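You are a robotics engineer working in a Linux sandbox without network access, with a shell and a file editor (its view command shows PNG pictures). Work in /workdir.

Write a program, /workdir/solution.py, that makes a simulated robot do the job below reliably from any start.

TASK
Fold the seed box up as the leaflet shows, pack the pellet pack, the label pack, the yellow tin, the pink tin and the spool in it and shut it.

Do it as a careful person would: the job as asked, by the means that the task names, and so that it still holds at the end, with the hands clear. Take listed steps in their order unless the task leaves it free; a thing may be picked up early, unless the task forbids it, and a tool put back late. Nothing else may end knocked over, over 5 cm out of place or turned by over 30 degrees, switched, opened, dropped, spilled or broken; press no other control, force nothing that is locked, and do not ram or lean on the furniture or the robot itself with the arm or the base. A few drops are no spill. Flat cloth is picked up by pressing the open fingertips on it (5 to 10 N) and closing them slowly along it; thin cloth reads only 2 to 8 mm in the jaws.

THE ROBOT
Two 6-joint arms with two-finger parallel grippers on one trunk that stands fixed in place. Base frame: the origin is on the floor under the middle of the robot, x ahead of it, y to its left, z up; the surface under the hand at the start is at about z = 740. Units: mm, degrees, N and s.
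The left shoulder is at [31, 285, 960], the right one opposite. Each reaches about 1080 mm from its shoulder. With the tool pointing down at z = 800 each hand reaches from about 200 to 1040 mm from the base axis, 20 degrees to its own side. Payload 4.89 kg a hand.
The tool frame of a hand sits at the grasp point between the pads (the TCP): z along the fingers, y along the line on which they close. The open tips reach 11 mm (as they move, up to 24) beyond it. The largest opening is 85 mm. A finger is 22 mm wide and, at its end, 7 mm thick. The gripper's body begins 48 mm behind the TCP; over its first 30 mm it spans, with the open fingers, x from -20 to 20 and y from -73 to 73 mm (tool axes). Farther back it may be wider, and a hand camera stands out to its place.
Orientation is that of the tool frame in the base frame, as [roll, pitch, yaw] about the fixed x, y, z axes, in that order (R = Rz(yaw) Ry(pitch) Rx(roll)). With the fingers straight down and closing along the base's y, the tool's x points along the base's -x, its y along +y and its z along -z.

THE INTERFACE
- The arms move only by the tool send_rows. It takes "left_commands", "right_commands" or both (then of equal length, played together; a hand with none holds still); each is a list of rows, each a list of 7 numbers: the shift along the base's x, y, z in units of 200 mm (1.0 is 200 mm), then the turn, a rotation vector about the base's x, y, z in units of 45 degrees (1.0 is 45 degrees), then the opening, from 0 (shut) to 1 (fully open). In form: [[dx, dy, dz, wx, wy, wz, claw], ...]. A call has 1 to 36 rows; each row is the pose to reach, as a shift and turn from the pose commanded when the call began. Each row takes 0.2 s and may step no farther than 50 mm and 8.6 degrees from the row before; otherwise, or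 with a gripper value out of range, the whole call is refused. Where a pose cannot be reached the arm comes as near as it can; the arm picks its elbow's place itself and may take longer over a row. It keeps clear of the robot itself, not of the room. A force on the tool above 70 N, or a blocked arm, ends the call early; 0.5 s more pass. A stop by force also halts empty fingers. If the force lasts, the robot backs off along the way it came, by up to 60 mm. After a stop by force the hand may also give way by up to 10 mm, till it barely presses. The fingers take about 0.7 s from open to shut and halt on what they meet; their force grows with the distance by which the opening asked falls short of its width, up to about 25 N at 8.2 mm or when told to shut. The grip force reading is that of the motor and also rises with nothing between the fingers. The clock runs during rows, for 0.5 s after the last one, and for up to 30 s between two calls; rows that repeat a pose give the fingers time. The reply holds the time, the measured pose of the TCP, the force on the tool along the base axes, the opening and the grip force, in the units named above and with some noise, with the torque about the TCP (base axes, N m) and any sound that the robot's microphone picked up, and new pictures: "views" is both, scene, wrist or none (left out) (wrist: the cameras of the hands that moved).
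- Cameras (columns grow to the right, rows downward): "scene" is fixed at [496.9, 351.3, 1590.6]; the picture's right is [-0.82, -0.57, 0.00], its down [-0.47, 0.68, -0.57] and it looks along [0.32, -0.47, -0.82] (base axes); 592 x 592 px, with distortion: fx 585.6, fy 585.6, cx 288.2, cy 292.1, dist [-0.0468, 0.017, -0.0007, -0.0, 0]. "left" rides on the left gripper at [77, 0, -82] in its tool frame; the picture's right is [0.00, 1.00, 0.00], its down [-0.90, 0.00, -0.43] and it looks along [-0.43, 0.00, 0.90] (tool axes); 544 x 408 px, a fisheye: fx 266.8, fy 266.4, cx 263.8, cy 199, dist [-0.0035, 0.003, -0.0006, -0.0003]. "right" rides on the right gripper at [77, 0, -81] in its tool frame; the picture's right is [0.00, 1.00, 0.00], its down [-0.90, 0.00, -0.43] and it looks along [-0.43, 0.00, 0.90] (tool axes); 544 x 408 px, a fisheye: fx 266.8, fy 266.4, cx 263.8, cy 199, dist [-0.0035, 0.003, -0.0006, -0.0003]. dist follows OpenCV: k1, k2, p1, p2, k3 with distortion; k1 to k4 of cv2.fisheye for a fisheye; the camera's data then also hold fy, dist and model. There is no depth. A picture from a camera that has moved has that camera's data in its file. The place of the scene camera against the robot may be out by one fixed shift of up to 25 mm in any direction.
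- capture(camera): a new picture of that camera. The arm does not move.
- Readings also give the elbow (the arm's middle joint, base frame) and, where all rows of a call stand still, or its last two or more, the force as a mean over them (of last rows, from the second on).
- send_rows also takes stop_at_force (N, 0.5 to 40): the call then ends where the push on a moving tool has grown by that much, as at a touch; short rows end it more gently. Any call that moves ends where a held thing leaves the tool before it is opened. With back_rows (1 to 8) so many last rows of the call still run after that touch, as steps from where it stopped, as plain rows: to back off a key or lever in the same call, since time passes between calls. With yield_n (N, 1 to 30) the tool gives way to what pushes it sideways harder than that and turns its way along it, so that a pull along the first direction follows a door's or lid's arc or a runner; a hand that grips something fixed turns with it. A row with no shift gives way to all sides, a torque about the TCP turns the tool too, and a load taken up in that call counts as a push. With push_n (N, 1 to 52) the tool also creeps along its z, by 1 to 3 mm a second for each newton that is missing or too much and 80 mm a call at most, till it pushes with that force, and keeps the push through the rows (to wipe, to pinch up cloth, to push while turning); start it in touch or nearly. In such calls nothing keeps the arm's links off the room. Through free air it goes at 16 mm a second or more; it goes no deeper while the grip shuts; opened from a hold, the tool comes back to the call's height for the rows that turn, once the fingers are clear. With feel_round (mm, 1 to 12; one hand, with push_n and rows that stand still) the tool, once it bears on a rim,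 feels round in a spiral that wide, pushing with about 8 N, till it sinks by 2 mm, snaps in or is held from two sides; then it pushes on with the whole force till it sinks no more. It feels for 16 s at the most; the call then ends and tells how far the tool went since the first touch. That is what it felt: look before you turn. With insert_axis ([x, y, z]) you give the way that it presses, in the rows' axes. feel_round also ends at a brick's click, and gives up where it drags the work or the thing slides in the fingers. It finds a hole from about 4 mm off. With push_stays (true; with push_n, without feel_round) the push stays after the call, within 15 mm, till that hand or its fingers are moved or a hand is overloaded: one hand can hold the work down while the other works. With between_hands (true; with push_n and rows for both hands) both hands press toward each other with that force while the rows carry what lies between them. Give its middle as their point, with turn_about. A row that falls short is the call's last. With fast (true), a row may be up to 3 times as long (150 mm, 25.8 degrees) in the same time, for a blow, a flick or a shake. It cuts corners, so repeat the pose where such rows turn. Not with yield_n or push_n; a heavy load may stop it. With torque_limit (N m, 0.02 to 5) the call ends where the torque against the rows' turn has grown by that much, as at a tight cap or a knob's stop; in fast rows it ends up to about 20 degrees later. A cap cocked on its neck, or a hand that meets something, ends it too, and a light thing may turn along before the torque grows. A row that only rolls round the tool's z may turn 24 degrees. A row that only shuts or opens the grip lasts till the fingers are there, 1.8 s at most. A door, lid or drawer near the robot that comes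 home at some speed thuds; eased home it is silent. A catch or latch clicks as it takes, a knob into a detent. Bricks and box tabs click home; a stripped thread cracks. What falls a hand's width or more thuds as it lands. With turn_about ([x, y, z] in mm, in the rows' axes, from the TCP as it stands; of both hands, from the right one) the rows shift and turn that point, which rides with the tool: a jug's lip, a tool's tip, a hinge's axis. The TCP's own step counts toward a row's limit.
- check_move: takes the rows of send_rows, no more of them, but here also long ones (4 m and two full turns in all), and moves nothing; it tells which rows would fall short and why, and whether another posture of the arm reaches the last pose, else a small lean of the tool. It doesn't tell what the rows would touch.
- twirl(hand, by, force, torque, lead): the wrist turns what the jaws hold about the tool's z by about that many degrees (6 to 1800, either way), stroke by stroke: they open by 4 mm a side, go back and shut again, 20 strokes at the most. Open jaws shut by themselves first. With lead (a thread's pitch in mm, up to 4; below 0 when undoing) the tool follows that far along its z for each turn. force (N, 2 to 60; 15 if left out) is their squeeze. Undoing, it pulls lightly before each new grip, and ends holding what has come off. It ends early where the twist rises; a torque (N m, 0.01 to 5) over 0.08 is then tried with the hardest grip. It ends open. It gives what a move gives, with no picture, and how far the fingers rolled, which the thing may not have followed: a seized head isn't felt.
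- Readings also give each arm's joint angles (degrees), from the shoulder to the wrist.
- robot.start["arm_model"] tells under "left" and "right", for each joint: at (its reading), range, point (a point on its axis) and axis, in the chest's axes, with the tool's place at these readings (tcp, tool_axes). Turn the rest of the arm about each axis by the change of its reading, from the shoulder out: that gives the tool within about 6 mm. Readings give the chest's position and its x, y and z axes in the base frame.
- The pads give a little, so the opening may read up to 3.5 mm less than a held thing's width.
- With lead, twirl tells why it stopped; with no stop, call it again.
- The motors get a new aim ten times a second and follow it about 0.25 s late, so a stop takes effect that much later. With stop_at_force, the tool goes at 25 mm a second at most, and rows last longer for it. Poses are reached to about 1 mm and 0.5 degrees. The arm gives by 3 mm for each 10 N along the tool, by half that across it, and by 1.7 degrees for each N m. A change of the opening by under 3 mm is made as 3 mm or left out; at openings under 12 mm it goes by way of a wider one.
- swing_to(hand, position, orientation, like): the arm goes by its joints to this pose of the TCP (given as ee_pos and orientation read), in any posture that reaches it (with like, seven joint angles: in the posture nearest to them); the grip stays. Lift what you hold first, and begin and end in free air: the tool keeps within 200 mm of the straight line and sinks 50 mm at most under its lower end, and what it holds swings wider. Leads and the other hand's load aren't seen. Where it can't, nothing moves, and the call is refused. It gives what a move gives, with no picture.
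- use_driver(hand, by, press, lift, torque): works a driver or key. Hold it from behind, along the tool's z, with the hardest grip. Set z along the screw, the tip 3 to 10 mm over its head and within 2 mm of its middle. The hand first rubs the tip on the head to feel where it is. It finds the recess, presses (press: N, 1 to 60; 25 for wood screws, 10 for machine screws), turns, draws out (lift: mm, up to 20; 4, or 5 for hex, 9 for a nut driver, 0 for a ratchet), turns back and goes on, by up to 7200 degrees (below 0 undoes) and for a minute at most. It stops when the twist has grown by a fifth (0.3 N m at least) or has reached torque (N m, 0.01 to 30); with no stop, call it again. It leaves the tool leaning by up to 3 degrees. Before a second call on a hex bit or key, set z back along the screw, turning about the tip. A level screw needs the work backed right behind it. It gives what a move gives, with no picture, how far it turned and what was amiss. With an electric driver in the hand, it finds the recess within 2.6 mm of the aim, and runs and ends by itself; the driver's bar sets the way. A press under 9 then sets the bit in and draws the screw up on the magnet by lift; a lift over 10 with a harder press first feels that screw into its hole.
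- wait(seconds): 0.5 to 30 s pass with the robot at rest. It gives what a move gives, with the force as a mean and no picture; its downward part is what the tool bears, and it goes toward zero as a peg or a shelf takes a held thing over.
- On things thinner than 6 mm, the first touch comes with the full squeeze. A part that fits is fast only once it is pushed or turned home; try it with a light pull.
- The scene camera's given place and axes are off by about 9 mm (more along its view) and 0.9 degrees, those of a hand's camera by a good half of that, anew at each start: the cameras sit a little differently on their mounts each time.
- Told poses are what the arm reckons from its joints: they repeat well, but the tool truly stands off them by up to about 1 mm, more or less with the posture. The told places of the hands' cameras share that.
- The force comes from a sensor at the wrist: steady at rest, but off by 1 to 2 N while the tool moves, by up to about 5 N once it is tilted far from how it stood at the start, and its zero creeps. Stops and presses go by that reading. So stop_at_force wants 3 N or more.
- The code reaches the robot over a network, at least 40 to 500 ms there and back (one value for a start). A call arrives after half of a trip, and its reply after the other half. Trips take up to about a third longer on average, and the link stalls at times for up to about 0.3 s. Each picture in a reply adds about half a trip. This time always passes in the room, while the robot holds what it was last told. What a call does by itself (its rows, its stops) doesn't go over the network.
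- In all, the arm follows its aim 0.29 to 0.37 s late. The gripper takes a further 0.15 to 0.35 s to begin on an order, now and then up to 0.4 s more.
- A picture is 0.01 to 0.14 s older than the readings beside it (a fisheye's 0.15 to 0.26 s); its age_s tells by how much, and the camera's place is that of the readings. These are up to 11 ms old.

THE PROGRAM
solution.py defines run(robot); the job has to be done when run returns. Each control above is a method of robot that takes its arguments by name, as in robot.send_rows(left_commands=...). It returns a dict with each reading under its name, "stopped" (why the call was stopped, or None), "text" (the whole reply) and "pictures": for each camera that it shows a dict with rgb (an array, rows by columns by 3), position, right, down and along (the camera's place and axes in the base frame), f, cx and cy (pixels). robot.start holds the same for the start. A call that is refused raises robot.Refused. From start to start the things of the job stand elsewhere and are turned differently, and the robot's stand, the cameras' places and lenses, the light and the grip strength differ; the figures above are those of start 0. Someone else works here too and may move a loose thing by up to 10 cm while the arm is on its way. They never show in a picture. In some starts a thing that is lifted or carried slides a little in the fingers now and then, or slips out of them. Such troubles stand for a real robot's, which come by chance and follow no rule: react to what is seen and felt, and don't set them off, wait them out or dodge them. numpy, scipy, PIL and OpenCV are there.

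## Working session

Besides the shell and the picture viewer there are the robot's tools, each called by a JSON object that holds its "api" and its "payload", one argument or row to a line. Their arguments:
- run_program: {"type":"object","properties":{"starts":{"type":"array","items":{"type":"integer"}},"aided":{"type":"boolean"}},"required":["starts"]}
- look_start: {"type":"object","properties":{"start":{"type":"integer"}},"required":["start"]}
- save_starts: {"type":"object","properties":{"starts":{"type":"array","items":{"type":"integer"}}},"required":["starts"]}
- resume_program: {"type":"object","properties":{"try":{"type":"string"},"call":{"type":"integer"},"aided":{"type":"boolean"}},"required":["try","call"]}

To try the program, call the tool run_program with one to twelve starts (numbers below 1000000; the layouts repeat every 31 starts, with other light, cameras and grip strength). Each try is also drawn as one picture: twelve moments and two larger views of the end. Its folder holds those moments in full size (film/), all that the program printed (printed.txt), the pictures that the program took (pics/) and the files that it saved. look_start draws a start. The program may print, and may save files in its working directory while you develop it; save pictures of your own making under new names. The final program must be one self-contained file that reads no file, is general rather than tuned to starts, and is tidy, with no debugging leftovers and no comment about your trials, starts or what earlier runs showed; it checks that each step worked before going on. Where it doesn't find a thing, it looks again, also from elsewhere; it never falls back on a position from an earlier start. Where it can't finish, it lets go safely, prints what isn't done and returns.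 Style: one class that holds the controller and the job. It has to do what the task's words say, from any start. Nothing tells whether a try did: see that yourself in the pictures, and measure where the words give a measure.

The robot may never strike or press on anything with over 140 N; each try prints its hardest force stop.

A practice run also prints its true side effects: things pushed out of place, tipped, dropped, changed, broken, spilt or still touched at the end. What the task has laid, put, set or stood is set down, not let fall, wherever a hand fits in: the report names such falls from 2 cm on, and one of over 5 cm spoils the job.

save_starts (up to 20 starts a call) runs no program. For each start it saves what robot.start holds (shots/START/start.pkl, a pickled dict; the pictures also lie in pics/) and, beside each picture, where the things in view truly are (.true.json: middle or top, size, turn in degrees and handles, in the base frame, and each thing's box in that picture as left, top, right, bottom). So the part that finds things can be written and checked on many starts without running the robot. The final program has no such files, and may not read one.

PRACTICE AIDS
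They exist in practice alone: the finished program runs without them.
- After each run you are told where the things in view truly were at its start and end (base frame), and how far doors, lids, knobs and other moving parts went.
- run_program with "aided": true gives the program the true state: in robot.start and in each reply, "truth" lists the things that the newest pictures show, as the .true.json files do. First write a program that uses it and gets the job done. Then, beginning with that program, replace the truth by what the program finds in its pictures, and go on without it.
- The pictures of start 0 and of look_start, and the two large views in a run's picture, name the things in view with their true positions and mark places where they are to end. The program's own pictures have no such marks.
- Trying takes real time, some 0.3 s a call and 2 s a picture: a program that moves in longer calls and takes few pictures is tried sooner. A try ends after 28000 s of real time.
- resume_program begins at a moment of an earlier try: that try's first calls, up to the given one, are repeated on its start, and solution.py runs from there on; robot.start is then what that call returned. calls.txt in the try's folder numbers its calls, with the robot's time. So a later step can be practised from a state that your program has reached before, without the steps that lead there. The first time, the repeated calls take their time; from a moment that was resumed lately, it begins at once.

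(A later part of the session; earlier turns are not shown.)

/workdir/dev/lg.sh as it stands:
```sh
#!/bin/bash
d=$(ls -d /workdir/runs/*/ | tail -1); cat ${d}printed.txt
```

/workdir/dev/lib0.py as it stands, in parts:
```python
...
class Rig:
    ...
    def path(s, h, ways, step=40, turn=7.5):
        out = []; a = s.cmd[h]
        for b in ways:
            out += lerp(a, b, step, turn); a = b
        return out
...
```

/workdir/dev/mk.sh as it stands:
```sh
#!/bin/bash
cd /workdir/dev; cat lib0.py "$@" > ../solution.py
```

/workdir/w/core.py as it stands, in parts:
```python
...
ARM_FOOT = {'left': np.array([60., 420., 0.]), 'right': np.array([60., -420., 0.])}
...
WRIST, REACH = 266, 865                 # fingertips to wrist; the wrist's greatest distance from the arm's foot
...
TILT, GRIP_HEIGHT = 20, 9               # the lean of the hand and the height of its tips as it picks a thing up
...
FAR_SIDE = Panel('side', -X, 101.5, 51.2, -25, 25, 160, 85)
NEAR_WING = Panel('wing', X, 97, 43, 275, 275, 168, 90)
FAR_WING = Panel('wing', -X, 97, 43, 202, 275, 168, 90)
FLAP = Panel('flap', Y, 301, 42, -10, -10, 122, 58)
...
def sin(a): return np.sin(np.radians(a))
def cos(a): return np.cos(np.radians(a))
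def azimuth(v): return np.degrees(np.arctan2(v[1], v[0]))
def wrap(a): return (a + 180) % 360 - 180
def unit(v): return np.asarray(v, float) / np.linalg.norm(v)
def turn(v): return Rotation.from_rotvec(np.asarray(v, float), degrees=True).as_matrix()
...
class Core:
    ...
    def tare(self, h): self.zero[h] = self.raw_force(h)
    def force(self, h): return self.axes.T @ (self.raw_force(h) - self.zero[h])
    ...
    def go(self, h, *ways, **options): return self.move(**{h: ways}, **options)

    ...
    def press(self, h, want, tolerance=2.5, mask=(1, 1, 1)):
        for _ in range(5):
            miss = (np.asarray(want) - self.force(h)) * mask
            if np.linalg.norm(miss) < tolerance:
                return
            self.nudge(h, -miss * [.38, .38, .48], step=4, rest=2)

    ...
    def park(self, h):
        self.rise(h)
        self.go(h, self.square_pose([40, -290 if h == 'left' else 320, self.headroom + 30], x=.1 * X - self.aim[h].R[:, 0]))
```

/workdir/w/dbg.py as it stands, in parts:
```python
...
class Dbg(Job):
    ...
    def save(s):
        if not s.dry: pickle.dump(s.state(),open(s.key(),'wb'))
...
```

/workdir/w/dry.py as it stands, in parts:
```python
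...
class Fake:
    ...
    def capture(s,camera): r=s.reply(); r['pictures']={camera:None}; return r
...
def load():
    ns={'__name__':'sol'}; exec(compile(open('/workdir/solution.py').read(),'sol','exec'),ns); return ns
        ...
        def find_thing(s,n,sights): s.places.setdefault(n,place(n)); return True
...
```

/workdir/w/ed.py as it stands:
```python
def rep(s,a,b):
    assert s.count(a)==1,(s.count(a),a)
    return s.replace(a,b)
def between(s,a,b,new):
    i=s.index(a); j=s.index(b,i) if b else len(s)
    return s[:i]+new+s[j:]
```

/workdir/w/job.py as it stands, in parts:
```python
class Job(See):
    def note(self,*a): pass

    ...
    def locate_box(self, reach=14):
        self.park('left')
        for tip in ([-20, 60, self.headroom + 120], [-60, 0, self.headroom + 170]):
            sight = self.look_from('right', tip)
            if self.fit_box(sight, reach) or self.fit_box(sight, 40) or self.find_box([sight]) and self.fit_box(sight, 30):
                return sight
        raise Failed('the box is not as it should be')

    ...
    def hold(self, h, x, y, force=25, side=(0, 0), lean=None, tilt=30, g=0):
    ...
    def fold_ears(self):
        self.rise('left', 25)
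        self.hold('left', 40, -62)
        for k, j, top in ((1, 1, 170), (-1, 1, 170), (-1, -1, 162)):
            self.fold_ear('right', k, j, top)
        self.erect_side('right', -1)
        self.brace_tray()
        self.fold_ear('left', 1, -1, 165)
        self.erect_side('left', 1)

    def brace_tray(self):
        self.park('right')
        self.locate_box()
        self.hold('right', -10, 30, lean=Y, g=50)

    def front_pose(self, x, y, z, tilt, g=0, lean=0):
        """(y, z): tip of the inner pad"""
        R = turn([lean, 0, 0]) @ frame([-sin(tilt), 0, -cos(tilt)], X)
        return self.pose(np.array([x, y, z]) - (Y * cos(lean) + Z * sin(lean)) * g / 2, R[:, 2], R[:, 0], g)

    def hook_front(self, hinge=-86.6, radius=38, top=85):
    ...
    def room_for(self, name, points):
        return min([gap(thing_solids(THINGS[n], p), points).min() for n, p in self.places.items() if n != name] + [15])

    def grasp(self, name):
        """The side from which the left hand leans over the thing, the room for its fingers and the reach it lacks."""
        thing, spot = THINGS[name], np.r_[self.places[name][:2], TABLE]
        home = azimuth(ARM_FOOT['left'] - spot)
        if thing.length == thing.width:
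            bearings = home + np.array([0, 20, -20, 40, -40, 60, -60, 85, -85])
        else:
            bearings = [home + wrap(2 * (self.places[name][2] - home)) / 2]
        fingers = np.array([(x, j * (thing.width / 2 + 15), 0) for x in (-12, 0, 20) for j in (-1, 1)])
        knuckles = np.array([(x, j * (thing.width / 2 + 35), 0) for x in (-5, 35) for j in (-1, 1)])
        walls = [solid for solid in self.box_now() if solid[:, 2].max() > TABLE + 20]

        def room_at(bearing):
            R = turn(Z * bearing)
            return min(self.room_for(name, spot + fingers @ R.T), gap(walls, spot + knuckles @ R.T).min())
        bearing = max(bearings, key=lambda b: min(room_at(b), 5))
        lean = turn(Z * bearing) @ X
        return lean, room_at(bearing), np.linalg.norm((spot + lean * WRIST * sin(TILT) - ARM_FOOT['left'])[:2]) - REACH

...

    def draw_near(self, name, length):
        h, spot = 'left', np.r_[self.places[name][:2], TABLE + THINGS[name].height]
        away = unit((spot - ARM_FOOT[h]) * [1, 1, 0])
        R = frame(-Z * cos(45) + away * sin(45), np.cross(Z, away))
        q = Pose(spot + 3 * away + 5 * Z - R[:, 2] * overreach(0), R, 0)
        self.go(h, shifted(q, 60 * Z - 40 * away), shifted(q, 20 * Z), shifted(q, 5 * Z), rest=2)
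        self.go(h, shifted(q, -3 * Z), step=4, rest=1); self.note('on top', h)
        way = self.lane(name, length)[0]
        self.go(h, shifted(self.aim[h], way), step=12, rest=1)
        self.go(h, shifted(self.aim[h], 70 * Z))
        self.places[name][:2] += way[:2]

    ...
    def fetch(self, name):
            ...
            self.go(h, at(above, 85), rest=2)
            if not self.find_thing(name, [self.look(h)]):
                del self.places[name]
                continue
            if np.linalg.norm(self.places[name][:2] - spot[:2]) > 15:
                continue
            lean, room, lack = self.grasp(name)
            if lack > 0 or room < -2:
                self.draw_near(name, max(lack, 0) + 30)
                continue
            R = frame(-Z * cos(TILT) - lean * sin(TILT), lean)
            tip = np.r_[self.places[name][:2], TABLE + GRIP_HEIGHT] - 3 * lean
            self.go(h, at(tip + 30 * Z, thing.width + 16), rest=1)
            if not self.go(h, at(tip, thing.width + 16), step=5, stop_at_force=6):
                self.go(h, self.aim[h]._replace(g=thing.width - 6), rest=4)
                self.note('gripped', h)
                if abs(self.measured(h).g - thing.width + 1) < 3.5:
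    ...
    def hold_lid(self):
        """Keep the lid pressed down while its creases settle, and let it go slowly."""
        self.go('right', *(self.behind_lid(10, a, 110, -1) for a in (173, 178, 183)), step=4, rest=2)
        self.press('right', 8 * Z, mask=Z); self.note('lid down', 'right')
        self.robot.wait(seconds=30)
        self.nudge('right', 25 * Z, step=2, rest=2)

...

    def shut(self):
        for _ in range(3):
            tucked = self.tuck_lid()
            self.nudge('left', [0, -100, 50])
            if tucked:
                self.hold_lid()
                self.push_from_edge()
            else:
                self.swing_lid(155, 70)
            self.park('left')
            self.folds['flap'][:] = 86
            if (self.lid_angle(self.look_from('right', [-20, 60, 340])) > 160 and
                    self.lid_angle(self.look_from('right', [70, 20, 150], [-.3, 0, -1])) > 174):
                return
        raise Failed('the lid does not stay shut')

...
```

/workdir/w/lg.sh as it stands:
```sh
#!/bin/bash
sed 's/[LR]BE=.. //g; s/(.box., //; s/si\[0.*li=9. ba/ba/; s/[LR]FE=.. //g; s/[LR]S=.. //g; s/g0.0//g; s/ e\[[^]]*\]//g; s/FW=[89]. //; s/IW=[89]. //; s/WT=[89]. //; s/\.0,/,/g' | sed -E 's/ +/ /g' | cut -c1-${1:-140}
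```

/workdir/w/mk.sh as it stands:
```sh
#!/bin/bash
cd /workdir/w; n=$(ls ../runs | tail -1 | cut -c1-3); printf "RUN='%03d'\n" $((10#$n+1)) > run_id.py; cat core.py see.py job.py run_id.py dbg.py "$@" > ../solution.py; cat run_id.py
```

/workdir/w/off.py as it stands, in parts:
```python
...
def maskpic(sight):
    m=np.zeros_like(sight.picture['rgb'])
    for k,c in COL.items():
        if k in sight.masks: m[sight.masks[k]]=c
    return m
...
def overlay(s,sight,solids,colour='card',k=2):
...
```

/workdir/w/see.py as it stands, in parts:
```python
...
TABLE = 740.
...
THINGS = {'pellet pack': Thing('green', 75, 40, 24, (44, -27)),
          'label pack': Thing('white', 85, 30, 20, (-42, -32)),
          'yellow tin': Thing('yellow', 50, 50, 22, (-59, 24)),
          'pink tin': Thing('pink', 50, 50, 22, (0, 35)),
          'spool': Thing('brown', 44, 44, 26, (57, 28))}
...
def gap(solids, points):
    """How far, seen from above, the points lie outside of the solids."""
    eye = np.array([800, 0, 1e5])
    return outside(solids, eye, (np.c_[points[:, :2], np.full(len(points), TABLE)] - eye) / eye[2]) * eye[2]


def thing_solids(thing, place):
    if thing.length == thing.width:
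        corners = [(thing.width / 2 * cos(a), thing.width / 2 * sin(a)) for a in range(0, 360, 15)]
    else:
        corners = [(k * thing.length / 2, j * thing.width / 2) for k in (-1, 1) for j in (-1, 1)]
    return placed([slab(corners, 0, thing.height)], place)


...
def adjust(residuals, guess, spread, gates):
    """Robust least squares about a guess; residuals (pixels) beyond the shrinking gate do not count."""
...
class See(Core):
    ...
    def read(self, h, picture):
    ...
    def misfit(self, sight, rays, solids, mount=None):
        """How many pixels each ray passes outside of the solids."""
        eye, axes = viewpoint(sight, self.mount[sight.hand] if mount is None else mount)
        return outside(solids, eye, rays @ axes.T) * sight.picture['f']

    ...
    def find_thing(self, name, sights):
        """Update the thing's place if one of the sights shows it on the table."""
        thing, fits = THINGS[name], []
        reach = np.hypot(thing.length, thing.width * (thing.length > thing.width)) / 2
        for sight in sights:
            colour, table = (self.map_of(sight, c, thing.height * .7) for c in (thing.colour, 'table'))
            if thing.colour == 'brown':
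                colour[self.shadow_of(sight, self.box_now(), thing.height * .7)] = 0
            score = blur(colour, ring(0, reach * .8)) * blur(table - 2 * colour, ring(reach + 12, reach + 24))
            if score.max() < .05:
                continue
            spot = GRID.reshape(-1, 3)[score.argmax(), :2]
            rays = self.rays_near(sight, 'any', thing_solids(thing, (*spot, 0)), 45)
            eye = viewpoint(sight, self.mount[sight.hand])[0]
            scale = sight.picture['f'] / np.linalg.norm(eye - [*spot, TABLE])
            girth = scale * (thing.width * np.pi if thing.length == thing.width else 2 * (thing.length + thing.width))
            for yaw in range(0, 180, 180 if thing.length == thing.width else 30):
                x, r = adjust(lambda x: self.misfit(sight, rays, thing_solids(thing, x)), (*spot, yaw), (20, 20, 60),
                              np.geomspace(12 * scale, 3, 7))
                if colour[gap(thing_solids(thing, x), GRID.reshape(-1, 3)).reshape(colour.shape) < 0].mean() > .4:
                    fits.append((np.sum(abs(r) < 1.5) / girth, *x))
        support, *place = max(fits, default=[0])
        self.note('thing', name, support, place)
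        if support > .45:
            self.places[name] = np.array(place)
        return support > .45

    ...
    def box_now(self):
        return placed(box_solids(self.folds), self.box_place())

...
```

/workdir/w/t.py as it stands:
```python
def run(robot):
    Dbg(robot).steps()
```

```bash
cd /workdir/w; python -c "
import pickle,numpy as np
from PIL import Image
ims=[pickle.load(open(f'log/051_244_{n}.pkl','rb'))['picture']['rgb'] for n in (291,294)]
Image.fromarray(np.hstack(ims)).save('/workdir/v.png')"
```

```text
(no output)
```

View /workdir/v.png

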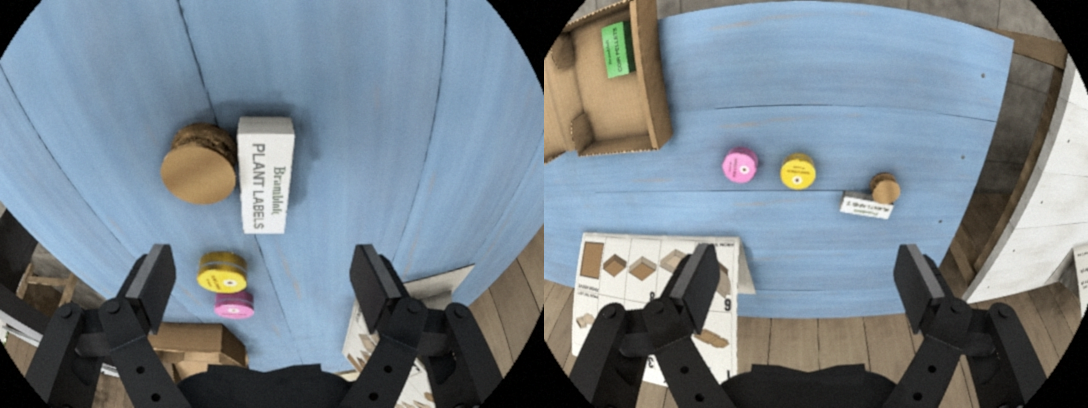

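```bash
cd /workdir/w; cat > t2.py <<'E'
def run(robot):
    s=Dbg(robot); s.peek='wrist'
    hinge,radius,top=-86.6,38,85
    def at(a):
        z = 1.5 + radius * sin(a) - 8 * cos(a)
        return s.front_pose(np.interp(z, [-12, 10], [93, 82]), hinge - radius * cos(a) - 9 * sin(a),
                               z - 5 * cos(a), np.interp(a, [25, 90], [55, 25]))
    s.tare('left'); s.note('start')
    for a in (0,10,20,30,40,48,55,61,66,71):
        s.go('left',at(a-4),at(a),rest=2); s.note(f'a{a}')
        if np.linalg.norm(s.force('right'))>50: break
    for c in ('scene','left','right'):
        cv2.imwrite(f'/workdir/w/log/peek_{c}.png',robot.capture(camera=c)['pictures'][c]['rgb'][...,::-1])
E
./mk.sh t2.py
```

```text
RUN='052'
```

{"api": "resume_program", "payload": {
  "try": "051_start33",
  "call": 104,
  "aided": true
}}

```text
start 33: the program ran to its end; ended at 291 s after 13 calls; force stops 0; side effects: seed box is still touched; seed box roll is still touched; picture: runs/052_start33/film.png
truly, at the start (base frame, mm): seed box middle [739.0, -177.0, 741.0], turned 177.0 degrees; pellet pack middle [976.0, 115.0, 752.0], turned 122.0 degrees; seed box inside top [739.0, -178.0, 743.0], turned 177.0 degrees; label pack middle [700.0, 213.0, 750.0], turned -35.0 degrees; yellow tin middle [806.0, 182.0, 751.0], turned -148.0 degrees; pink tin middle [881.0, 71.0, 751.0], turned 39.0 degrees; spool middle [928.0, 275.0, 753.0], turned -121.0 degrees; seed box right back ear middle [606.0, -281.0, 741.0], turned to 0.0 degrees (shut 90.0, open 0.0); seed box back wall middle [733.0, -289.0, 741.0], turned to -0.0 degrees (shut 90.0, open 0.0); seed box right side middle [612.0, -169.0, 741.0], turned to 0.0 degrees (shut 90.0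, open 0.0); seed box right lid wing middle [610.0, -392.0, 741.0], turned to 0.0 degrees (shut 90.0, open 0.0); seed box lid middle [727.0, -396.0, 741.0], turned to 0.0 degrees (shut 90.0, open 0.0); seed box right front ear middle [619.0, -57.0, 741.0], turned to -0.0 degrees (shut 90.0, open 0.0); seed box front wall middle [746.0, -65.0, 741.0], turned to -0.0 degrees (shut 90.0, open 0.0); seed box left back ear middle [860.0, -296.0, 741.0], turned to 0.0 degrees (shut 90.0, open 0.0); seed box left side middle [866.0, -184.0, 741.0], turned to 0.0 degrees (shut 90.0, open 0.0)
truly, at the end (base frame, mm): seed box middle [670.0, -231.0, 741.0], turned 177.0 degrees; pellet pack middle [976.0, 115.0, 752.0], turned 122.0 degrees; seed box inside top [670.0, -232.0, 743.0], turned 177.0 degrees; label pack middle [700.0, 213.0, 750.0], turned -35.0 degrees; yellow tin middle [806.0, 182.0, 751.0], turned -148.0 degrees; pink tin middle [881.0, 71.0, 751.0], turned 39.0 degrees; spool middle [928.0, 275.0, 753.0], turned -121.0 degrees; seed box right front ear middle [601.0, -144.0, 768.0], turned to 89.2 degrees (shut 90.0, open 0.0); seed box back wall middle [665.0, -343.0, 742.0], turned to 0.0 degrees (shut 90.0, open 0.0); seed box left back ear middle [741.0, -317.0, 769.0], turned to 90.7 degrees (shut 90.0, open 0.0); seed box right back ear middle [592.0, -311.0, 768.0], turned to 89.3 degrees (shut 90.0, open 0.0); seed box left side middle [773.0, -236.0, 767.0], turned to 86.2 degrees (shut 90.0, open 0.0); seed box wall top middle [675.0, -140.0, 796.0], turned to -0.0 degrees (shut 90.0, open 0.0); seed box right side middle [568.0, -226.0, 767.0], turned to 87.7 degrees (shut 90.0, open 0.0); seed box front wall middle [675.0, -142.0, 767.0],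 turned to 85.7 degrees (shut 90.0, open 0.0); seed box inner wall middle [675.0, -138.0, 824.0], turned to 0.0 degrees (shut 90.0, open 0.0)
truly, parts that move: seed box right back ear turns from 90 (shut) to 0 (open) degrees: 0 at the start, -48.7 to 166.3 on the way, 89.3 at the end; seed box back wall turns from 90 (shut) to 0 (open) degrees: -0 at the start, -0 to 5.5 on the way, 0 at the end; seed box right side turns from 90 (shut) to 0 (open) degrees: 0 at the start, 0 to 152.1 on the way, 87.7 at the end; seed box right lid wing turns from 90 (shut) to 0 (open) degrees: 0 at the start, 0 to 0 on the way, 0 at the end; seed box lid turns from 90 (shut) to 0 (open) degrees: 0 at the start, 0 to 0 on the way, -0 at the end; seed box right front ear turns from 90 (shut) to 0 (open) degrees: -0 at the start, -48.7 to 164.2 on the way, 89.2 at the end; seed box front wall turns from 90 (shut) to 0 (open) degrees: -0 at the start, -0 to 85.7 on the way, 85.7 at the end; seed box left back ear turns from 90 (shut) to 0 (open) degrees: 0 at the start, -38.1 to 169.2 on the way, 90.7 at the end
state loaded
```

```bash
cd /workdir/w; cat log/052_352.txt | sed 's/(.box., //; s/g0.0//; s/  */ /g' | cut -c1-170; python -c "
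import cv2,numpy as np
a=[cv2.imread(f'log/peek_{c}.png') for c in ('scene','left','right')]
a[0]=cv2.resize(a[0],(408,408)); cv2.imwrite('/workdir/v.png',np.hstack(a))"
```

```text
#104 start t=274 | L [ 95. -123.1 -16.9] e[ 2. -0.8 1.3] F[0. 0. 0.] | R [-10.2 30.7 7.6] e[-1.2 1. 10.1] F[ 2.3 -0.5 25.2] g52.0
 look 105 FW=11 LBE=91 LS=86 RBE=89 RFE=88 RS=88 [665.0, -230.0, 741.0], 179.0, 0)
#105 a0 t=276 | L [ 92.5 -124.7 -12.7] e[ 2.2 -0.2 -1.1] F[ 0.8 1.7 -5.1] | R [-11. 30.2 7.8] e[-1.9 0.6 10.4] F[ 0.4 -2.3 25. ] g51.5
 look 106 BW=1 FW=14 LBE=91 LS=86 RBE=89 RFE=88 RS=88 [667.0, -230.0, 743.0], 178.0, 1)
#106 a10 t=277 | L [ 89.6 -125.5 -5.8] e[ 2.7 0. -1. ] F[ 1.1 1.8 -7.3] | R [-11.6 30.2 8.7] e[-2.4 0.6 11.2] F[-0.1 -3.1 27.1] g52.0
 look 107 BW=3 FW=17 LBE=91 LS=86 RBE=89 RFE=88 RS=88 [668.0, -230.0, 745.0], 178.0, 3)
#107 a20 t=279 | L [ 86.9 -126.1 0.7] e[ 3.4 -0.8 -1.5] F[ 2.4 0.4 -7.2] | R [-12.1 30.2 9.8] e[-2.8 0.5 12.2] F[-0.4 -3.2 28.9] g52.5
 look 108 BW=4 FW=24 LBE=91 LS=86 RBE=89 RFE=88 RS=88 [670.0, -230.0, 747.0], 177.0, 4)
#108 a30 t=280 | L [ 85.2 -125.3 7. ] e[ 3.2 -1.2 -2.1] F[ 4.1 -1.3 -7.8] | R [-12.6 30.8 10.6] e[-3.2 1.1 13. ] F[-1.3 -2. 29.8] g52.5
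 look 109 BW=5 FW=28 LBE=91 LS=86 RBE=89 RFE=88 RS=88 [670.0, -231.0, 749.0], 177.0, 5)
#109 a40 t=282 | L [ 86. -124. 13.2] e[ 3.9 -2.3 -2.7] F[ 4. -5.6 -8.4] | R [-12.9 31.3 11.4] e[-3.5 1.5 13.8] F[-1.5 -1. 32. ] g52.8
 look 110 BW=6 FW=38 LBE=91 LS=86 RBE=89 RFE=88 RS=88 [671.0, -231.0, 750.0], 177.0, 5)
#110 a48 t=284 | L [ 86.2 -121.6 17.7] e[ 4.2 -2.7 -3.3] F[ 5.7 -5.7 -8.9] | R [-13.2 31.6 11.8] e[-3.8 1.8 14.2] F[-1.6 0.1 32.8] g52.8
 look 111 BW=5 FW=54 LBE=91 LS=86 RBE=89 RFE=88 RS=88 [671.0, -231.0, 750.0], 177.0, 5)
#111 a55 t=285 | L [ 85.7 -117.9 22.6] e[ 3.6 -2. -2.5] F[ 5. -4.1 -9. ] | R [-13.6 31.7 11.9] e[-4.2 2. 14.3] F[-2.5 0.1 32.6] g52.8
 look 112 FW=79 LBE=91 LS=86 RBE=89 RFE=88 RS=88 [670.0, -231.0, 741.0], 177.0, 0)
#112 a61 t=287 | L [ 83.6 -114.4 28.4] e[ 1.6 -1.4 -0. ] F[-1.2 -2.6 -3.4] | R [-12.8 31.9 7.7] e[-3.5 2.1 10.1] F[-3.6 1.9 22.8] g52.5
 look 113 FW=82 LBE=91 LS=86 RBE=89 RFE=89 RS=88 [670.0, -231.0, 741.0], 177.0, 0)
#113 a66 t=288 | L [ 82.7 -111.7 32.5] e[ 0.8 -1.5 1.5] F[-2.4 -2.2 -2. ] | R [-12.7 31.9 7.6] e[-3.4 2.1 10.1] F[-3.4 2.1 22.7] g52.5
 look 114 FW=86 LBE=91 LS=86 RBE=89 RFE=89 RS=88 [670.0, -231.0, 741.0], 177.0, 0)
#114 a71 t=290 | L [ 83.1 -108.3 34.4] e[ 1.1 -0.8 1.2] F[-2.5 -1.6 -2.8] | R [-12.7 31.9 7.6] e[-3.4 2.1 10.1] F[-3.3 2.1 22.7] g52.5
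```

View /workdir/v.png

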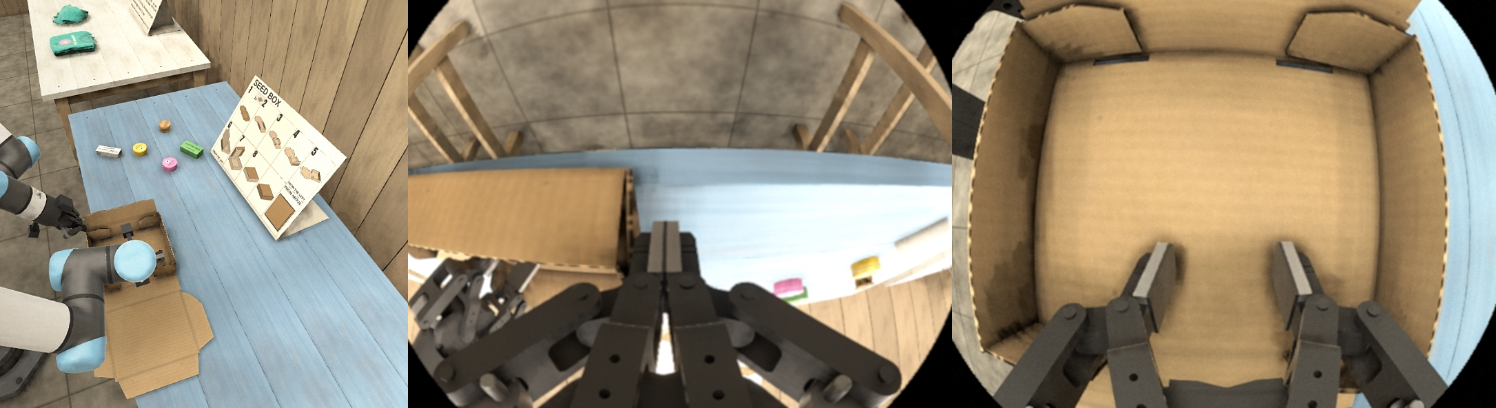

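```bash
cd /workdir/w; for t in 310 534 140; do echo "-- $t"; sed -n '/=== shut/,$p' log/051_$t.txt | ./lg.sh 150 | sed 's/[LR]LW=9. //g' | grep -vE "look [0-9]+ *$"; done
```

```text
-- 310
=== shut after call 304 t=734.2 edge=589.6099784830757
 look 305 BW=37 LF=67 [660, -140, 741.0], -179, 0)
 look 306 LF=67 [660, -140, 741.0], -179, 0)
 look 307 LF=67 [660, -142, 741.0], -179, 0)
 look 308 lid=32 LF=67 [660, -142, 741.0], -179, 0)
#308 lid 125 t=754 | L [ 10.1 -98.4 34.5] F[-0.7 -1.7 0. ] | R [ 10.3 35. 145.6] F[-0.6 3.8 3.3] 
 look 309 lid=64 LF=67 [660, -142, 741.0], -179, 0)
#309 lid 155 t=757 | L [ 10.1 -98.3 34.4] F[-0.7 -1. 0.1] | R [ 10. -12.3 100.5] F[-0.1 -1.1 -0.4] 
 look 310 lid=64 LF=67 [660, -142, 741.0], -179, 0)
 look 311 lid=65 LF=95 [660, -142, 741.0], -179, 0)
#311 flap bent t=763 | L [ 10.2 -84.3 59.6] F[-0.4 -1.6 0.9] | R [ 10. -12.2 100.6] F[-0. -0.6 -0.8] 
 look 312 lid=65 LF=93 [660, -142, 741.0], -179, 0)
 look 313 lid=71 LF=102 [660, -142, 741.0], -179, 0)
#313 lid 163 t=766 | L [ 10.2 -84.4 53.6] F[ 2.2 -1.6 11.4] | R [ 10.1 -16.7 89.3] F[0.7 0.8 2.9] 
 look 314 lid=77 LF=104 [660, -142, 741.0], -179, 0)
#314 lid 168 t=768 | L [ 10.1 -84.4 53.6] F[ 2.2 -1.8 11.6] | R [ 10.2 -19.3 80.6] F[-0.3 -0.4 1.2] 
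 look 315 lid=77 LF=97 [660, -142, 741.0], -179, 0)
#318 lid down t=776 | R [ 9.7 -22.7 54.3] F[-0.5 -0.8 7. ] 
 look 328 BW=88 lid=93 LF=87 [703, -141, 741.0], -179, 0)
#328 fit t=832 good 377 stray 0 err [ 0.6 -0.2 0.3] ba=87 li=89 wi[0]=95 wi[1]=97 fl=86
 look 330 BW=88 lid=93 LF=87 [703, -141, 741.0], -179, 0)
#330 fit t=836 good 613 stray 0 err [0.6 0.3 0.4] ba=87 li=93 wi[0]=95 wi[1]=97 fl=86
=== end after call 330 t=835.5
-- 534
=== shut after call 342 t=883.8 edge=589.9188676180106
 look 343 BW=37 LF=66 [661, -140, 741.0], -180, 0)
 look 344 LF=66 [661, -140, 741.0], -180, 0)
 look 345 LF=66 [661, -144, 741.0], -180, 0)
 look 346 lid=31 LF=66 [661, -144, 741.0], -180, 0)
#346 lid 125 t=904 | L [ 9.7 -98.2 34.4] F[ 0.9 -1.1 0.4] | R [ 10.1 35.1 145.9] F[-0.1 3.1 0.7] 
 look 347 lid=64 LF=66 [661, -144, 741.0], -180, 0)
#347 lid 155 t=908 | L [ 9.7 -98. 34.3] F[ 0.9 -0.3 0.4] | R [ 9.9 -12.3 100.5] F[ 0.3 -1.5 0.8] 
 look 348 lid=64 LF=66 [661, -144, 741.0], -180, 0)
 look 349 lid=65 LF=95 [661, -144, 741.0], -180, 0)
#349 flap bent t=914 | L [ 10.2 -84.3 59.8] F[ 1.5 -0.7 0.9] | R [ 10. -12.2 100.2] F[ 0.4 -1.4 0.2] 
 look 350 lid=65 LF=93 [661, -144, 741.0], -180, 0)
 look 351 lid=71 LF=102 [661, -144, 741.0], -180, 0)
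#351 lid 163 t=918 | L [ 10.2 -84.2 53.7] F[ 3.9 -0.7 11.1] | R [ 9.8 -16.7 89.2] F[ 1.9 -0.5 3.4] 
 look 352 lid=76 LF=104 [661, -144, 741.0], -180, 0)
#352 lid 168 t=920 | L [ 10.2 -84.2 53.7] F[ 3.8 -0.9 11.2] | R [ 9.9 -18.9 80.1] F[ 0.6 -0.2 3. ] 
 look 353 lid=77 LF=97 [661, -144, 741.0], -180, 0)
#356 lid down t=929 | R [ 9.6 -22.7 53.8] F[ 1.5 -2. 7.1] 
 look 366 BW=89 lid=93 LF=86 [704, -143, 741.0], -179, 0)
#366 fit t=988 good 373 stray 0 err [ 1.7 0.4 -0.3] ba=88 li=89 wi[0]=96 wi[1]=96 fl=86
 look 368 BW=89 lid=93 LF=86 [704, -143, 741.0], -179, 0)
#368 fit t=992 good 602 stray 0 err [ 0.8 1.6 -0.3] ba=87 li=93 wi[0]=96 wi[1]=96 fl=86
=== end after call 368 t=991.5
-- 140
=== shut after call 318 t=772.3 edge=640.7242534320175
 look 319 BW=38 lid=-0 LF=68 [711, -135, 741.0], 179, 0)
 look 320 lid=-0 LF=68 [711, -135, 741.0], 179, 0)
 look 321 lid=-0 LF=68 [711, -135, 741.0], 179, 0)
 look 322 lid=31 LF=68 [710, -135, 742.0], 179, 0)
#322 lid 125 t=792 | L [ 10.4 -97.9 34.7] F[ 0. -1.5 -0.6] | R [ 10.3 34.9 145.7] F[-1.1 0.9 -0.5] 
 look 323 lid=64 LF=68 [710, -136, 741.0], 179, 0)
#323 lid 155 t=795 | L [ 10.5 -97.8 34.8] F[-0.2 -0.3 -0.8] | R [ 10.6 -12.2 101.1] F[-0.2 -1.2 0.9] 
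 look 324 lid=64 LF=68 [710, -136, 741.0], 179, 0)
 look 325 lid=64 LF=95 [710, -136, 741.0], 179, 0)
#325 flap bent t=801 | L [ 10.6 -84. 60.2] F[ 0.3 -1.7 0.3] | R [ 10.6 -12.5 100.6] F[ 0.8 -1.3 0.6] 
 look 326 lid=64 LF=93 [710, -136, 741.0], 179, 0)
 look 327 lid=70 LF=101 [710, -136, 741.0], 179, 0)
#327 lid 163 t=805 | L [ 10.7 -84.3 53.4] F[ 2.9 -2.5 10.9] | R [ 10.6 -17. 90.3] F[ 1. -0.3 3.3] 
 look 328 lid=77 LF=104 [710, -136, 741.0], 179, 0)
#328 lid 168 t=807 | L [ 10.7 -84.3 53.4] F[ 2.8 -2.6 11. ] | R [ 10.6 -19.9 79.9] F[0.7 0.2 2.5] 
 look 329 lid=77 LF=96 [710, -136, 741.0], 179, 0)
#332 lid down t=814 | R [ 10.3 -23.6 53.6] F[ 1.4 -1.4 6.3] 
 look 342 BW=88 lid=94 LF=86 [754, -137, 741.0], 179, 0)
#342 fit t=871 good 408 stray 0 err [ 1. 2.1 -0.3] ba=87 li=89 wi[0]=95 wi[1]=96 fl=86
 look 344 BW=88 lid=94 LF=86 [754, -137, 741.0], 179, 0)
#344 fit t=874 good 615 stray 0 err [ 1.7 3.4 -0.3] ba=86 li=93 wi[0]=95 wi[1]=96 fl=86
=== end after call 344 t=874.5
```

```bash
cd /workdir/w; cat > /tmp/e.py <<'E'
from ed import *
s=open('job.py').read()
s=rep(s,'''    def brace_tray(self):
        self.park('right')
        self.locate_box()
        self.hold('right', -10, 30, lean=Y, g=50)
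''','''    def brace_tray(self, y=30):
        self.park('right')
        self.locate_box()
        self.hold('right', -10, y, 28, lean=Y, g=50)
''')
s=rep(s,'''        self.brace_tray()
        self.hook_front()''','''        self.brace_tray(-30)
        self.hook_front()''')
s=between(s,"    def grasp(self, name):","    def draw_near",'''    def grasp(self, name, way=(0, 0, 0)):
        """The side from which the left hand leans over the thing, the room for its fingers and the reach it lacks."""
        thing, spot = THINGS[name], np.r_[self.places[name][:2], TABLE] + way
        home = azimuth(ARM_FOOT['left'] - spot)
        if thing.length == thing.width:
            bearings = home + np.array([0, 20, -20, 40, -40, 60, -60, 85, -85])
        else:
            bearings = [home + wrap(2 * (self.places[name][2] - home)) / 2]
        fingers = np.array([(x, j * (thing.width / 2 + 15), 0) for x in (-12, 0, 20) for j in (-1, 1)])
        knuckles = np.array([(x, j * (thing.width / 2 + 35), 0) for x in (-5, 35) for j in (-1, 1)])
        walls = [solid for solid in self.box_now() if solid[:, 2].max() > TABLE + 20]

        def room_at(bearing):
            R = turn(Z * bearing)
            return min(self.room_for(name, spot + fingers @ R.T), gap(walls, spot + knuckles @ R.T).min())
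        bearing = max(bearings, key=lambda b: min(room_at(b), 5))
        lean = turn(Z * bearing) @ X
        return lean, room_at(bearing), np.linalg.norm((spot + lean * WRIST * sin(TILT) - ARM_FOOT['left'])[:2]) - REACH

    def lane(self, name):
        """The best way along which a thing can be drawn to where it can be gripped, and the room on that way."""
        spot = np.r_[self.places[name][:2], TABLE]
        corners = thing_solids(THINGS[name], self.places[name])[0]
        home = unit((ARM_FOOT['left'] - spot) * [1, 1, 0])

        def room_on(way):
            _, room, lack = self.grasp(name, way)
            passing = self.room_for(name, np.vstack([corners + way * t for t in np.linspace(.2, 1, 8)]))
            return min(room, passing, -lack, spot[0] + way[0] - self.edge - 25, 15)
        ways = [turn(Z * a) @ home * length for length in range(30, 200, 20) for a in (0, -20, 20, -40, 40, -60)]
        return max(((way, room_on(way)) for way in ways), key=lambda lane: lane[1])

    def easy(self, name):
        _, room, lack = self.grasp(name)
        return room >= 5 if lack < 0 else self.lane(name)[1] >= 15

''')
s=rep(s,"def draw_near(self, name, length):","def draw_near(self, name):")
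s=rep(s,"way = self.lane(name, length)[0]","way = self.lane(name)[0]")
s=rep(s,"self.draw_near(name, max(lack, 0) + 30)","self.draw_near(name)")
s=rep(s,'''(173, 178, 183)), step=4, rest=2)
        self.press('right', 8 * Z, mask=Z); self.note('lid down', 'right')
''','''(173, 178, 181)), step=4, rest=2); self.note('lid down', 'right')
''')
s=rep(s,'''    def shut(self):
        for _ in range(3):''','''    def shut(self):
        for _ in range(2):''')
open('job.py','w').write(s)
s=open('core.py').read()
s=rep(s,"275, 275, 168, 90)","275, 275, 165, 89)"); s=rep(s,"202, 275, 168, 90)","202, 275, 165, 89)")
open('core.py','w').write(s)
E
python /tmp/e.py; cat dry.py; python - <<'E'
import sys; sys.path.insert(0,'/workdir/w')
from off import *
s,sight=load('051_244_291')
th=THINGS['label pack']
im=overlay(s,sight,thing_solids(th,(886.7,254.4,71)),'any')
save(np.hstack([im,cv2.resize(maskpic(sight),None,fx=2,fy=2)])[100:600, 200:1900])
E
```

```text
"""Kinematic dry run: python dry.py [state-time]  (runs ../solution.py against a fake robot)"""
import sys,glob,pickle,os,numpy as np,traceback
sys.path.insert(0,'/workdir/dev')
from kin import arms
from scipy.spatial.transform import Rotation as Rot
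def hand_spheres(g):
    S=[]
    for s in(-1,1):
        o=g/2; tipz=np.interp(g,[0,20,50,70,85],[24,24,21,16,11])
        for x in(-5,5):
            for z in(tipz-6,tipz-18,tipz-30): S.append((x,s*(o+4),z,6.5))
        k=np.interp(g,[0,85],[50,61])
        for t in(0,.33,.66,1): S.append((0,s*((o+13)*(1-t)+k*t),(tipz-46)*(1-t)+(-62)*t,15))
        S.append((0,s*25,-65,20))
    S+=[(0,0,-90,40),(0,0,-120,40),(0,0,-150,42),(0,0,-180,42),(0,0,-210,42),(0,0,-242,46),(0,0,-265,42)]
    for y in(-10,10): S+=[(82,y,-98,22),(55,y,-112,16),(-42,y,-100,18)]
    return np.array(S,float)
def spheres(h,q,g):
    p,R,pts,axs=arms[h].fk(q); H=hand_spheres(g)
    out=[np.c_[p+H[:,:3]@R.T,H[:,3]]]
    def cap(a,b,r,e0=0,e1=0):
        d=(b-a)/np.linalg.norm(b-a); a=a-d*e0; b=b+d*e1
        n=int(np.linalg.norm(b-a)/30)+2
        out.append(np.c_[np.linspace(a,b,n),np.full(n,r)])
    w=p-242*R[:,2]
    cap(pts[4],w,44,20,0); cap(pts[3],pts[4],44,20,0); cap(pts[2],pts[3],48)
    return np.vstack(out),len(H)
class Fake:
    class Refused(Exception): pass
    def __init__(s,aim,truth,edge=591,verbose=True):
        s.p={h:np.array(aim[h][0]) for h in aim}; s.R={h:np.array(aim[h][1]) for h in aim}; s.g={h:aim[h][2] for h in aim}
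        s.q={}
        for h in aim:
            a=arms[h]; p0,R0,*_=a.fk(a.at); q=a.at
            best=None
            for d in(0,120,-120):
                q0=a.at.copy(); q0[5]=np.clip(q0[5]+d,-170,170)
                q,e=a.ik(s.p[h],s.R[h],q0,200)
                if best is None or e<best[1]-.1: best=(q,e)
            s.q[h]=best[0]
        s.truth=truth; s.t=0; s.n=0; s.edge=edge; s.start=s.reply(); s.issues=[]; s.verbose=verbose; s.dry=True
    def reply(s):
        r={'time_s':s.t,'stopped':None,'text':'time_s','truth':s.truth,'pictures':{}}
        for h in s.p:
            r[h+'_ee_pos']=list(s.p[h]); r[h+'_orientation']=list(Rot.from_matrix(s.R[h]).as_euler('xyz',degrees=True))
            r[h+'_gripper_width']=s.g[h]; r[h+'_ft_force']=[0,0,0]; r[h+'_moment']=[0,0,0]; r[h+'_finger_force']=0
        return r
    def where(s):
        f=sys._getframe(); out=[]
        while f:
            c=f.f_code
            if c.co_filename=='sol' and c.co_name not in('move','go','nudge','steps'):
                a=[f.f_locals.get(v) for v in c.co_varnames[1:c.co_argcount]]
                a=[getattr(v,'name',v) for v in a]
                out.append(f'{c.co_name}('+','.join(str(v)[:9] for v in a if isinstance(v,(int,str)))+f'):{f.f_lineno}')
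            f=f.f_back
        return ' < '.join(out)
    def send_rows(s,left_commands=None,right_commands=None,**kw):
        s.n+=1; cmd={h:c for h,c in(('left',left_commands),('right',right_commands)) if c}
        p0,R0=dict(s.p),dict(s.R); gap=(999,); low=(999,); miss=(0,)
        for i in range(len(next(iter(cmd.values())))):
            for h,c in cmd.items():
                r=np.array(c[i]); p=p0[h]+200*r[:3]; R=Rot.from_rotvec(45*r[3:6],degrees=True).as_matrix()@R0[h]
                if np.linalg.norm(p-s.p[h])>50 or Rot.from_matrix(R@s.R[h].T).magnitude()>np.radians(8.6) or not 0<=r[6]<=1: print('REFUSED',s.where())
                s.p[h],s.R[h],s.g[h]=p,R,85*r[6]
                s.q[h],e=arms[h].ik(p,R,s.q[h],30); miss=max(miss,(round(float(e),1),h,i,tuple(s.q[h].round().tolist())))
                w=p-242*R[:,2]-[60,420 if h=='left' else -420,0]
                if np.hypot(*w[:2])>878: miss=max(miss,(round(np.hypot(*w[:2])),h,i,'far'))
            (A,n),(B,_)=[spheres(h,s.q[h],s.g[h]) for h in('left','right')]
            D=np.linalg.norm(A[:,None,:3]-B[None,:,:3],axis=2)-A[:,3:]-B[:,3]
            a,b=np.unravel_index(D.argmin(),D.shape); gap=min(gap,(round(D.min()),i,int(a),int(b)))
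            for h,S in(('L',A),('R',B)):
                body=np.ones(len(S),bool); body[[0,1,2,3,4,5,11,12,13,14,15,16]]=False
                dz=np.hypot(np.maximum(s.edge-S[:,0],0),np.maximum(S[:,2]-740,0))-S[:,3]
                dz[~body]=999; low=min(low,(round(dz.min()),h,i,int(dz.argmin())))
            s.t+=.2
        s.t+=.8
        msg=(f' GAP{gap}' if gap[0]<int(os.environ.get('G',-5)) else '')+(f' LOW{low}' if low[0]<5 else '')+(f' MISS{miss}' if miss[0]>1 else '')
        if msg:
            s.issues.append(msg+' '+s.where())
            if s.verbose: print('!!',s.issues[-1])
        return s.reply()
    def capture(s,camera): r=s.reply(); r['pictures']={camera:None}; return r
    def wait(s,seconds): s.t+=seconds; return s.reply()
def load():
    ns={'__name__':'sol'}; exec(compile(open('/workdir/solution.py').read(),'sol','exec'),ns); return ns
def layout(k):
    import json
    T={}
    for c in('scene','left','right'):
        for t in json.load(open(f'/workdir/shots/{k}/pics/000_{c}.true.json'))['things']: T[t['name']]=t
    return T
def simulate(k,first=None,last=None):
    ns=load(); T=layout(k); st=pickle.load(open(f'/workdir/shots/{k}/start.pkl','rb')); edge=640 if k in(6,22,24,30) else 590
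    r=Fake({h:(st[h+'_ee_pos'],Rot.from_euler('xyz',st[h+'_orientation'],degrees=True).as_matrix(),85) for h in('left','right')},[],edge,False); r.state=None
    place=lambda n: np.array([*T[n]['centre'][:2],T[n]['yaw']],float)
    class Sim(ns['Dbg']):
        def look(s,h): return None
        def find_box(s,sights): s.set_box(place('seed box')); return True
        def calibrate(s,sights): return True
        def find_edge(s,sights): G=ns['GRID']; s.edge=edge; s.bare=np.float32((G[...,0]>edge)&(G[...,1]<400)&(G[...,0]<edge+400))
        def find_thing(s,n,sights): s.places.setdefault(n,place(n)); return True
        def lid_angle(s,*a): return 180
        def fit_box(s,*a): return True
        def fold_angle(s,sight,n,halves): s.folds[n]=np.where(halves,90.,s.folds[n]); return 95
        def click_front(s): s.clicks=2; return super().click_front()
        def drag(s,way): r.notes.append(f'{np.round(way).astype(int)}'); super().drag(way)
        def set_aside(s,n): super().set_aside(n); r.notes.append(f'ASIDE {n[:3]} {s.places[n][:2]}')
        def draw_near(s,n,l): r.notes.append(f'draw {n[:3]} {l:.0f} r{s.lane(n,l)[1]:.0f}'); super().draw_near(n,l)
        def stow(s,n,sl): r.notes.append(n[:3]); s.done_=getattr(s,'done_',{}); s.done_[n]=super().stow(n,sl); return s.done_[n]
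        def tray_contents(s,sight): return s.done_
        def measured(s,h):
            q=super().measured(h)
            return q._replace(g=q.g+5) if getattr(s,'stage',0)=='fetch' else q
        def fetch(s,n): s.stage='fetch'; r.notes.append(f'r{s.grasp(n)[1]:.0f}'); super().fetch(n); s.stage=None
    r.notes=[]; Sim(r).steps(first,last)
    return f'{k}: {r.n} calls {r.t:.0f}s '+' '.join(r.notes)+''.join('\n    !!'+i[:150] for i in r.issues[:int(os.environ.get("N",12))])
if __name__=='__main__':
    if sys.argv[1]=='L':
        from multiprocessing import Pool
        ks=list(map(int,sys.argv[2:])) or range(31)
        for o in Pool().imap(simulate,ks): print(o,flush=True)
    else:
        ns=load(); t=float(sys.argv[1])
        f=max([f for f in glob.glob('/workdir/w/st/*.pkl') if abs(float(os.path.basename(f).split('_')[0])-t)<.35],key=os.path.getmtime)
        d=pickle.load(open(f,'rb')); r=Fake(d['aim'],[]); r.state=d
        ns['run'](r); print('dry done',r.n,'calls',round(r.t),'s')Traceback (most recent call last):
  File "/tmp/e.py", line 1, in <module>
    from ed import *
ModuleNotFoundError: No module named 'ed'
```

View /workdir/v.png

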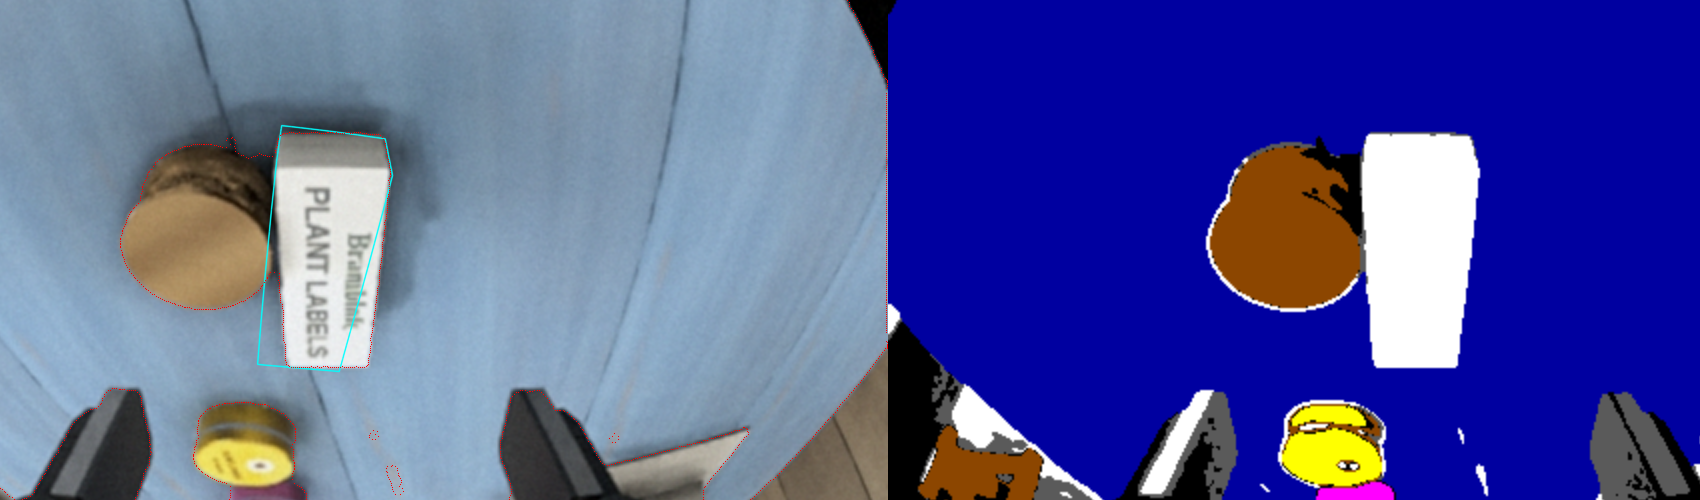

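```bash
cd /workdir/w; cat >> /tmp/e.py <<'E'
s=open('see.py').read()
s=rep(s,'''            for yaw in range(0, 180, 180 if thing.length == thing.width else 30):
                x, r = adjust(lambda x: self.misfit(sight, rays, thing_solids(thing, x)), (*spot, yaw), (20, 20, 60),
                              np.geomspace(12 * scale, 3, 7))
''','''            guesses = [((*spot, yaw), 12) for yaw in range(0, 180, 180 if thing.length == thing.width else 30)]
            for guess, doubt in guesses + [(self.places.get(name, (*spot, 0)), 5)]:
                x, r = adjust(lambda x: self.misfit(sight, rays, thing_solids(thing, x)), guess, (20, 20, 60),
                              np.geomspace(doubt * scale, 3, 7))
''')
open('see.py','w').write(s)
s=open('dry.py').read()
s=rep(s,"""def draw_near(s,n,l): r.notes.append(f'draw {n[:3]} {l:.0f} r{s.lane(n,l)[1]:.0f}'); super().draw_near(n,l)""","""def draw_near(s,n): w,m=s.lane(n); r.notes.append(f'draw {n[:3]} {np.linalg.norm(w):.0f} r{m:.0f}'); super().draw_near(n)""")
open('dry.py','w').write(s)
E
PYTHONPATH=. python /tmp/e.py; python - <<'E'
import sys; sys.path.insert(0,'/workdir/w')
from off import *
s,sight=load('051_244_291')
s.note=lambda *a: print(a)
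print(s.find_thing('label pack',[sight]))
E
./mk.sh t.py; time OMP_NUM_THREADS=1 python dry.py L | sed -E 's/\[[^]]*\]//g; s/r15 //g; s/ +/ /g' | cut -c1-170
```

```text
('thing', 'label pack', np.float64(0.7610910528082816), [np.float64(891.414215026345), np.float64(252.71351593052054), np.float64(78.58376811746386)])
True
RUN='053'
0: 296 calls 840s pel yel draw lab 70 lab pin draw spo 50 spo
1: 291 calls 817s lab draw pel 130 pel yel pin spo
2: 291 calls 816s draw pel 70 pel lab yel pin spo
3: 291 calls 815s draw pel 50 pel lab yel pin spo
4: 304 calls 844s ASIDE pel pel draw lab 130 lab yel pin spo
5: 291 calls 817s draw pel 90 pel lab yel pin spo
6: 296 calls 831s draw pel 150 pel draw lab 30 lab yel pin spo
7: 291 calls 816s pel lab draw yel 70 yel pin spo
8: 304 calls 841s ASIDE pel pel lab yel pin draw spo 70 spo
9: 291 calls 817s pel lab yel draw pin 70 pin spo
10: 286 calls 804s pel lab yel pin spo
11: 291 calls 822s pel yel draw lab 30 lab pin spo
12: 299 calls 824s ASIDE yel pel lab yel pin spo
13: 304 calls 842s ASIDE spo pel draw lab 130 lab yel r14 pin spo
14: 304 calls 844s ASIDE pel pel yel draw lab 70 lab pin spo
15: 291 calls 817s pel draw lab 50 lab yel r12 pin spo
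16: 286 calls 806s pel lab yel pin spo
17: 286 calls 808s pel lab yel pin spo
18: 286 calls 803s pel lab yel pin spo
19: 286 calls 811s pel lab yel pin spo
20: 286 calls 811s pel lab yel pin spo
21: 291 calls 821s pel draw lab 110 lab yel pin spo
22: 294 calls 818s pel lab yel pin spo
23: 291 calls 816s pel draw lab 130 lab yel pin spo
24: 296 calls 832s draw pel 30 pel lab draw yel 90 yel pin spo
25: 304 calls 848s ASIDE yel lab draw pel 110 pel yel pin spo
26: 286 calls 807s pel lab yel pin spo
27: 291 calls 820s draw pel 50 pel lab yel pin spo
28: 326 calls 901s pel lab yel pin spo
29: 291 calls 821s draw pel 50 pel lab yel pin spo
30: 291 calls 825s pel lab yel draw pin 70 pin spo
real	1m16.007s
user	2m25.727s
sys	0m0.135s
```

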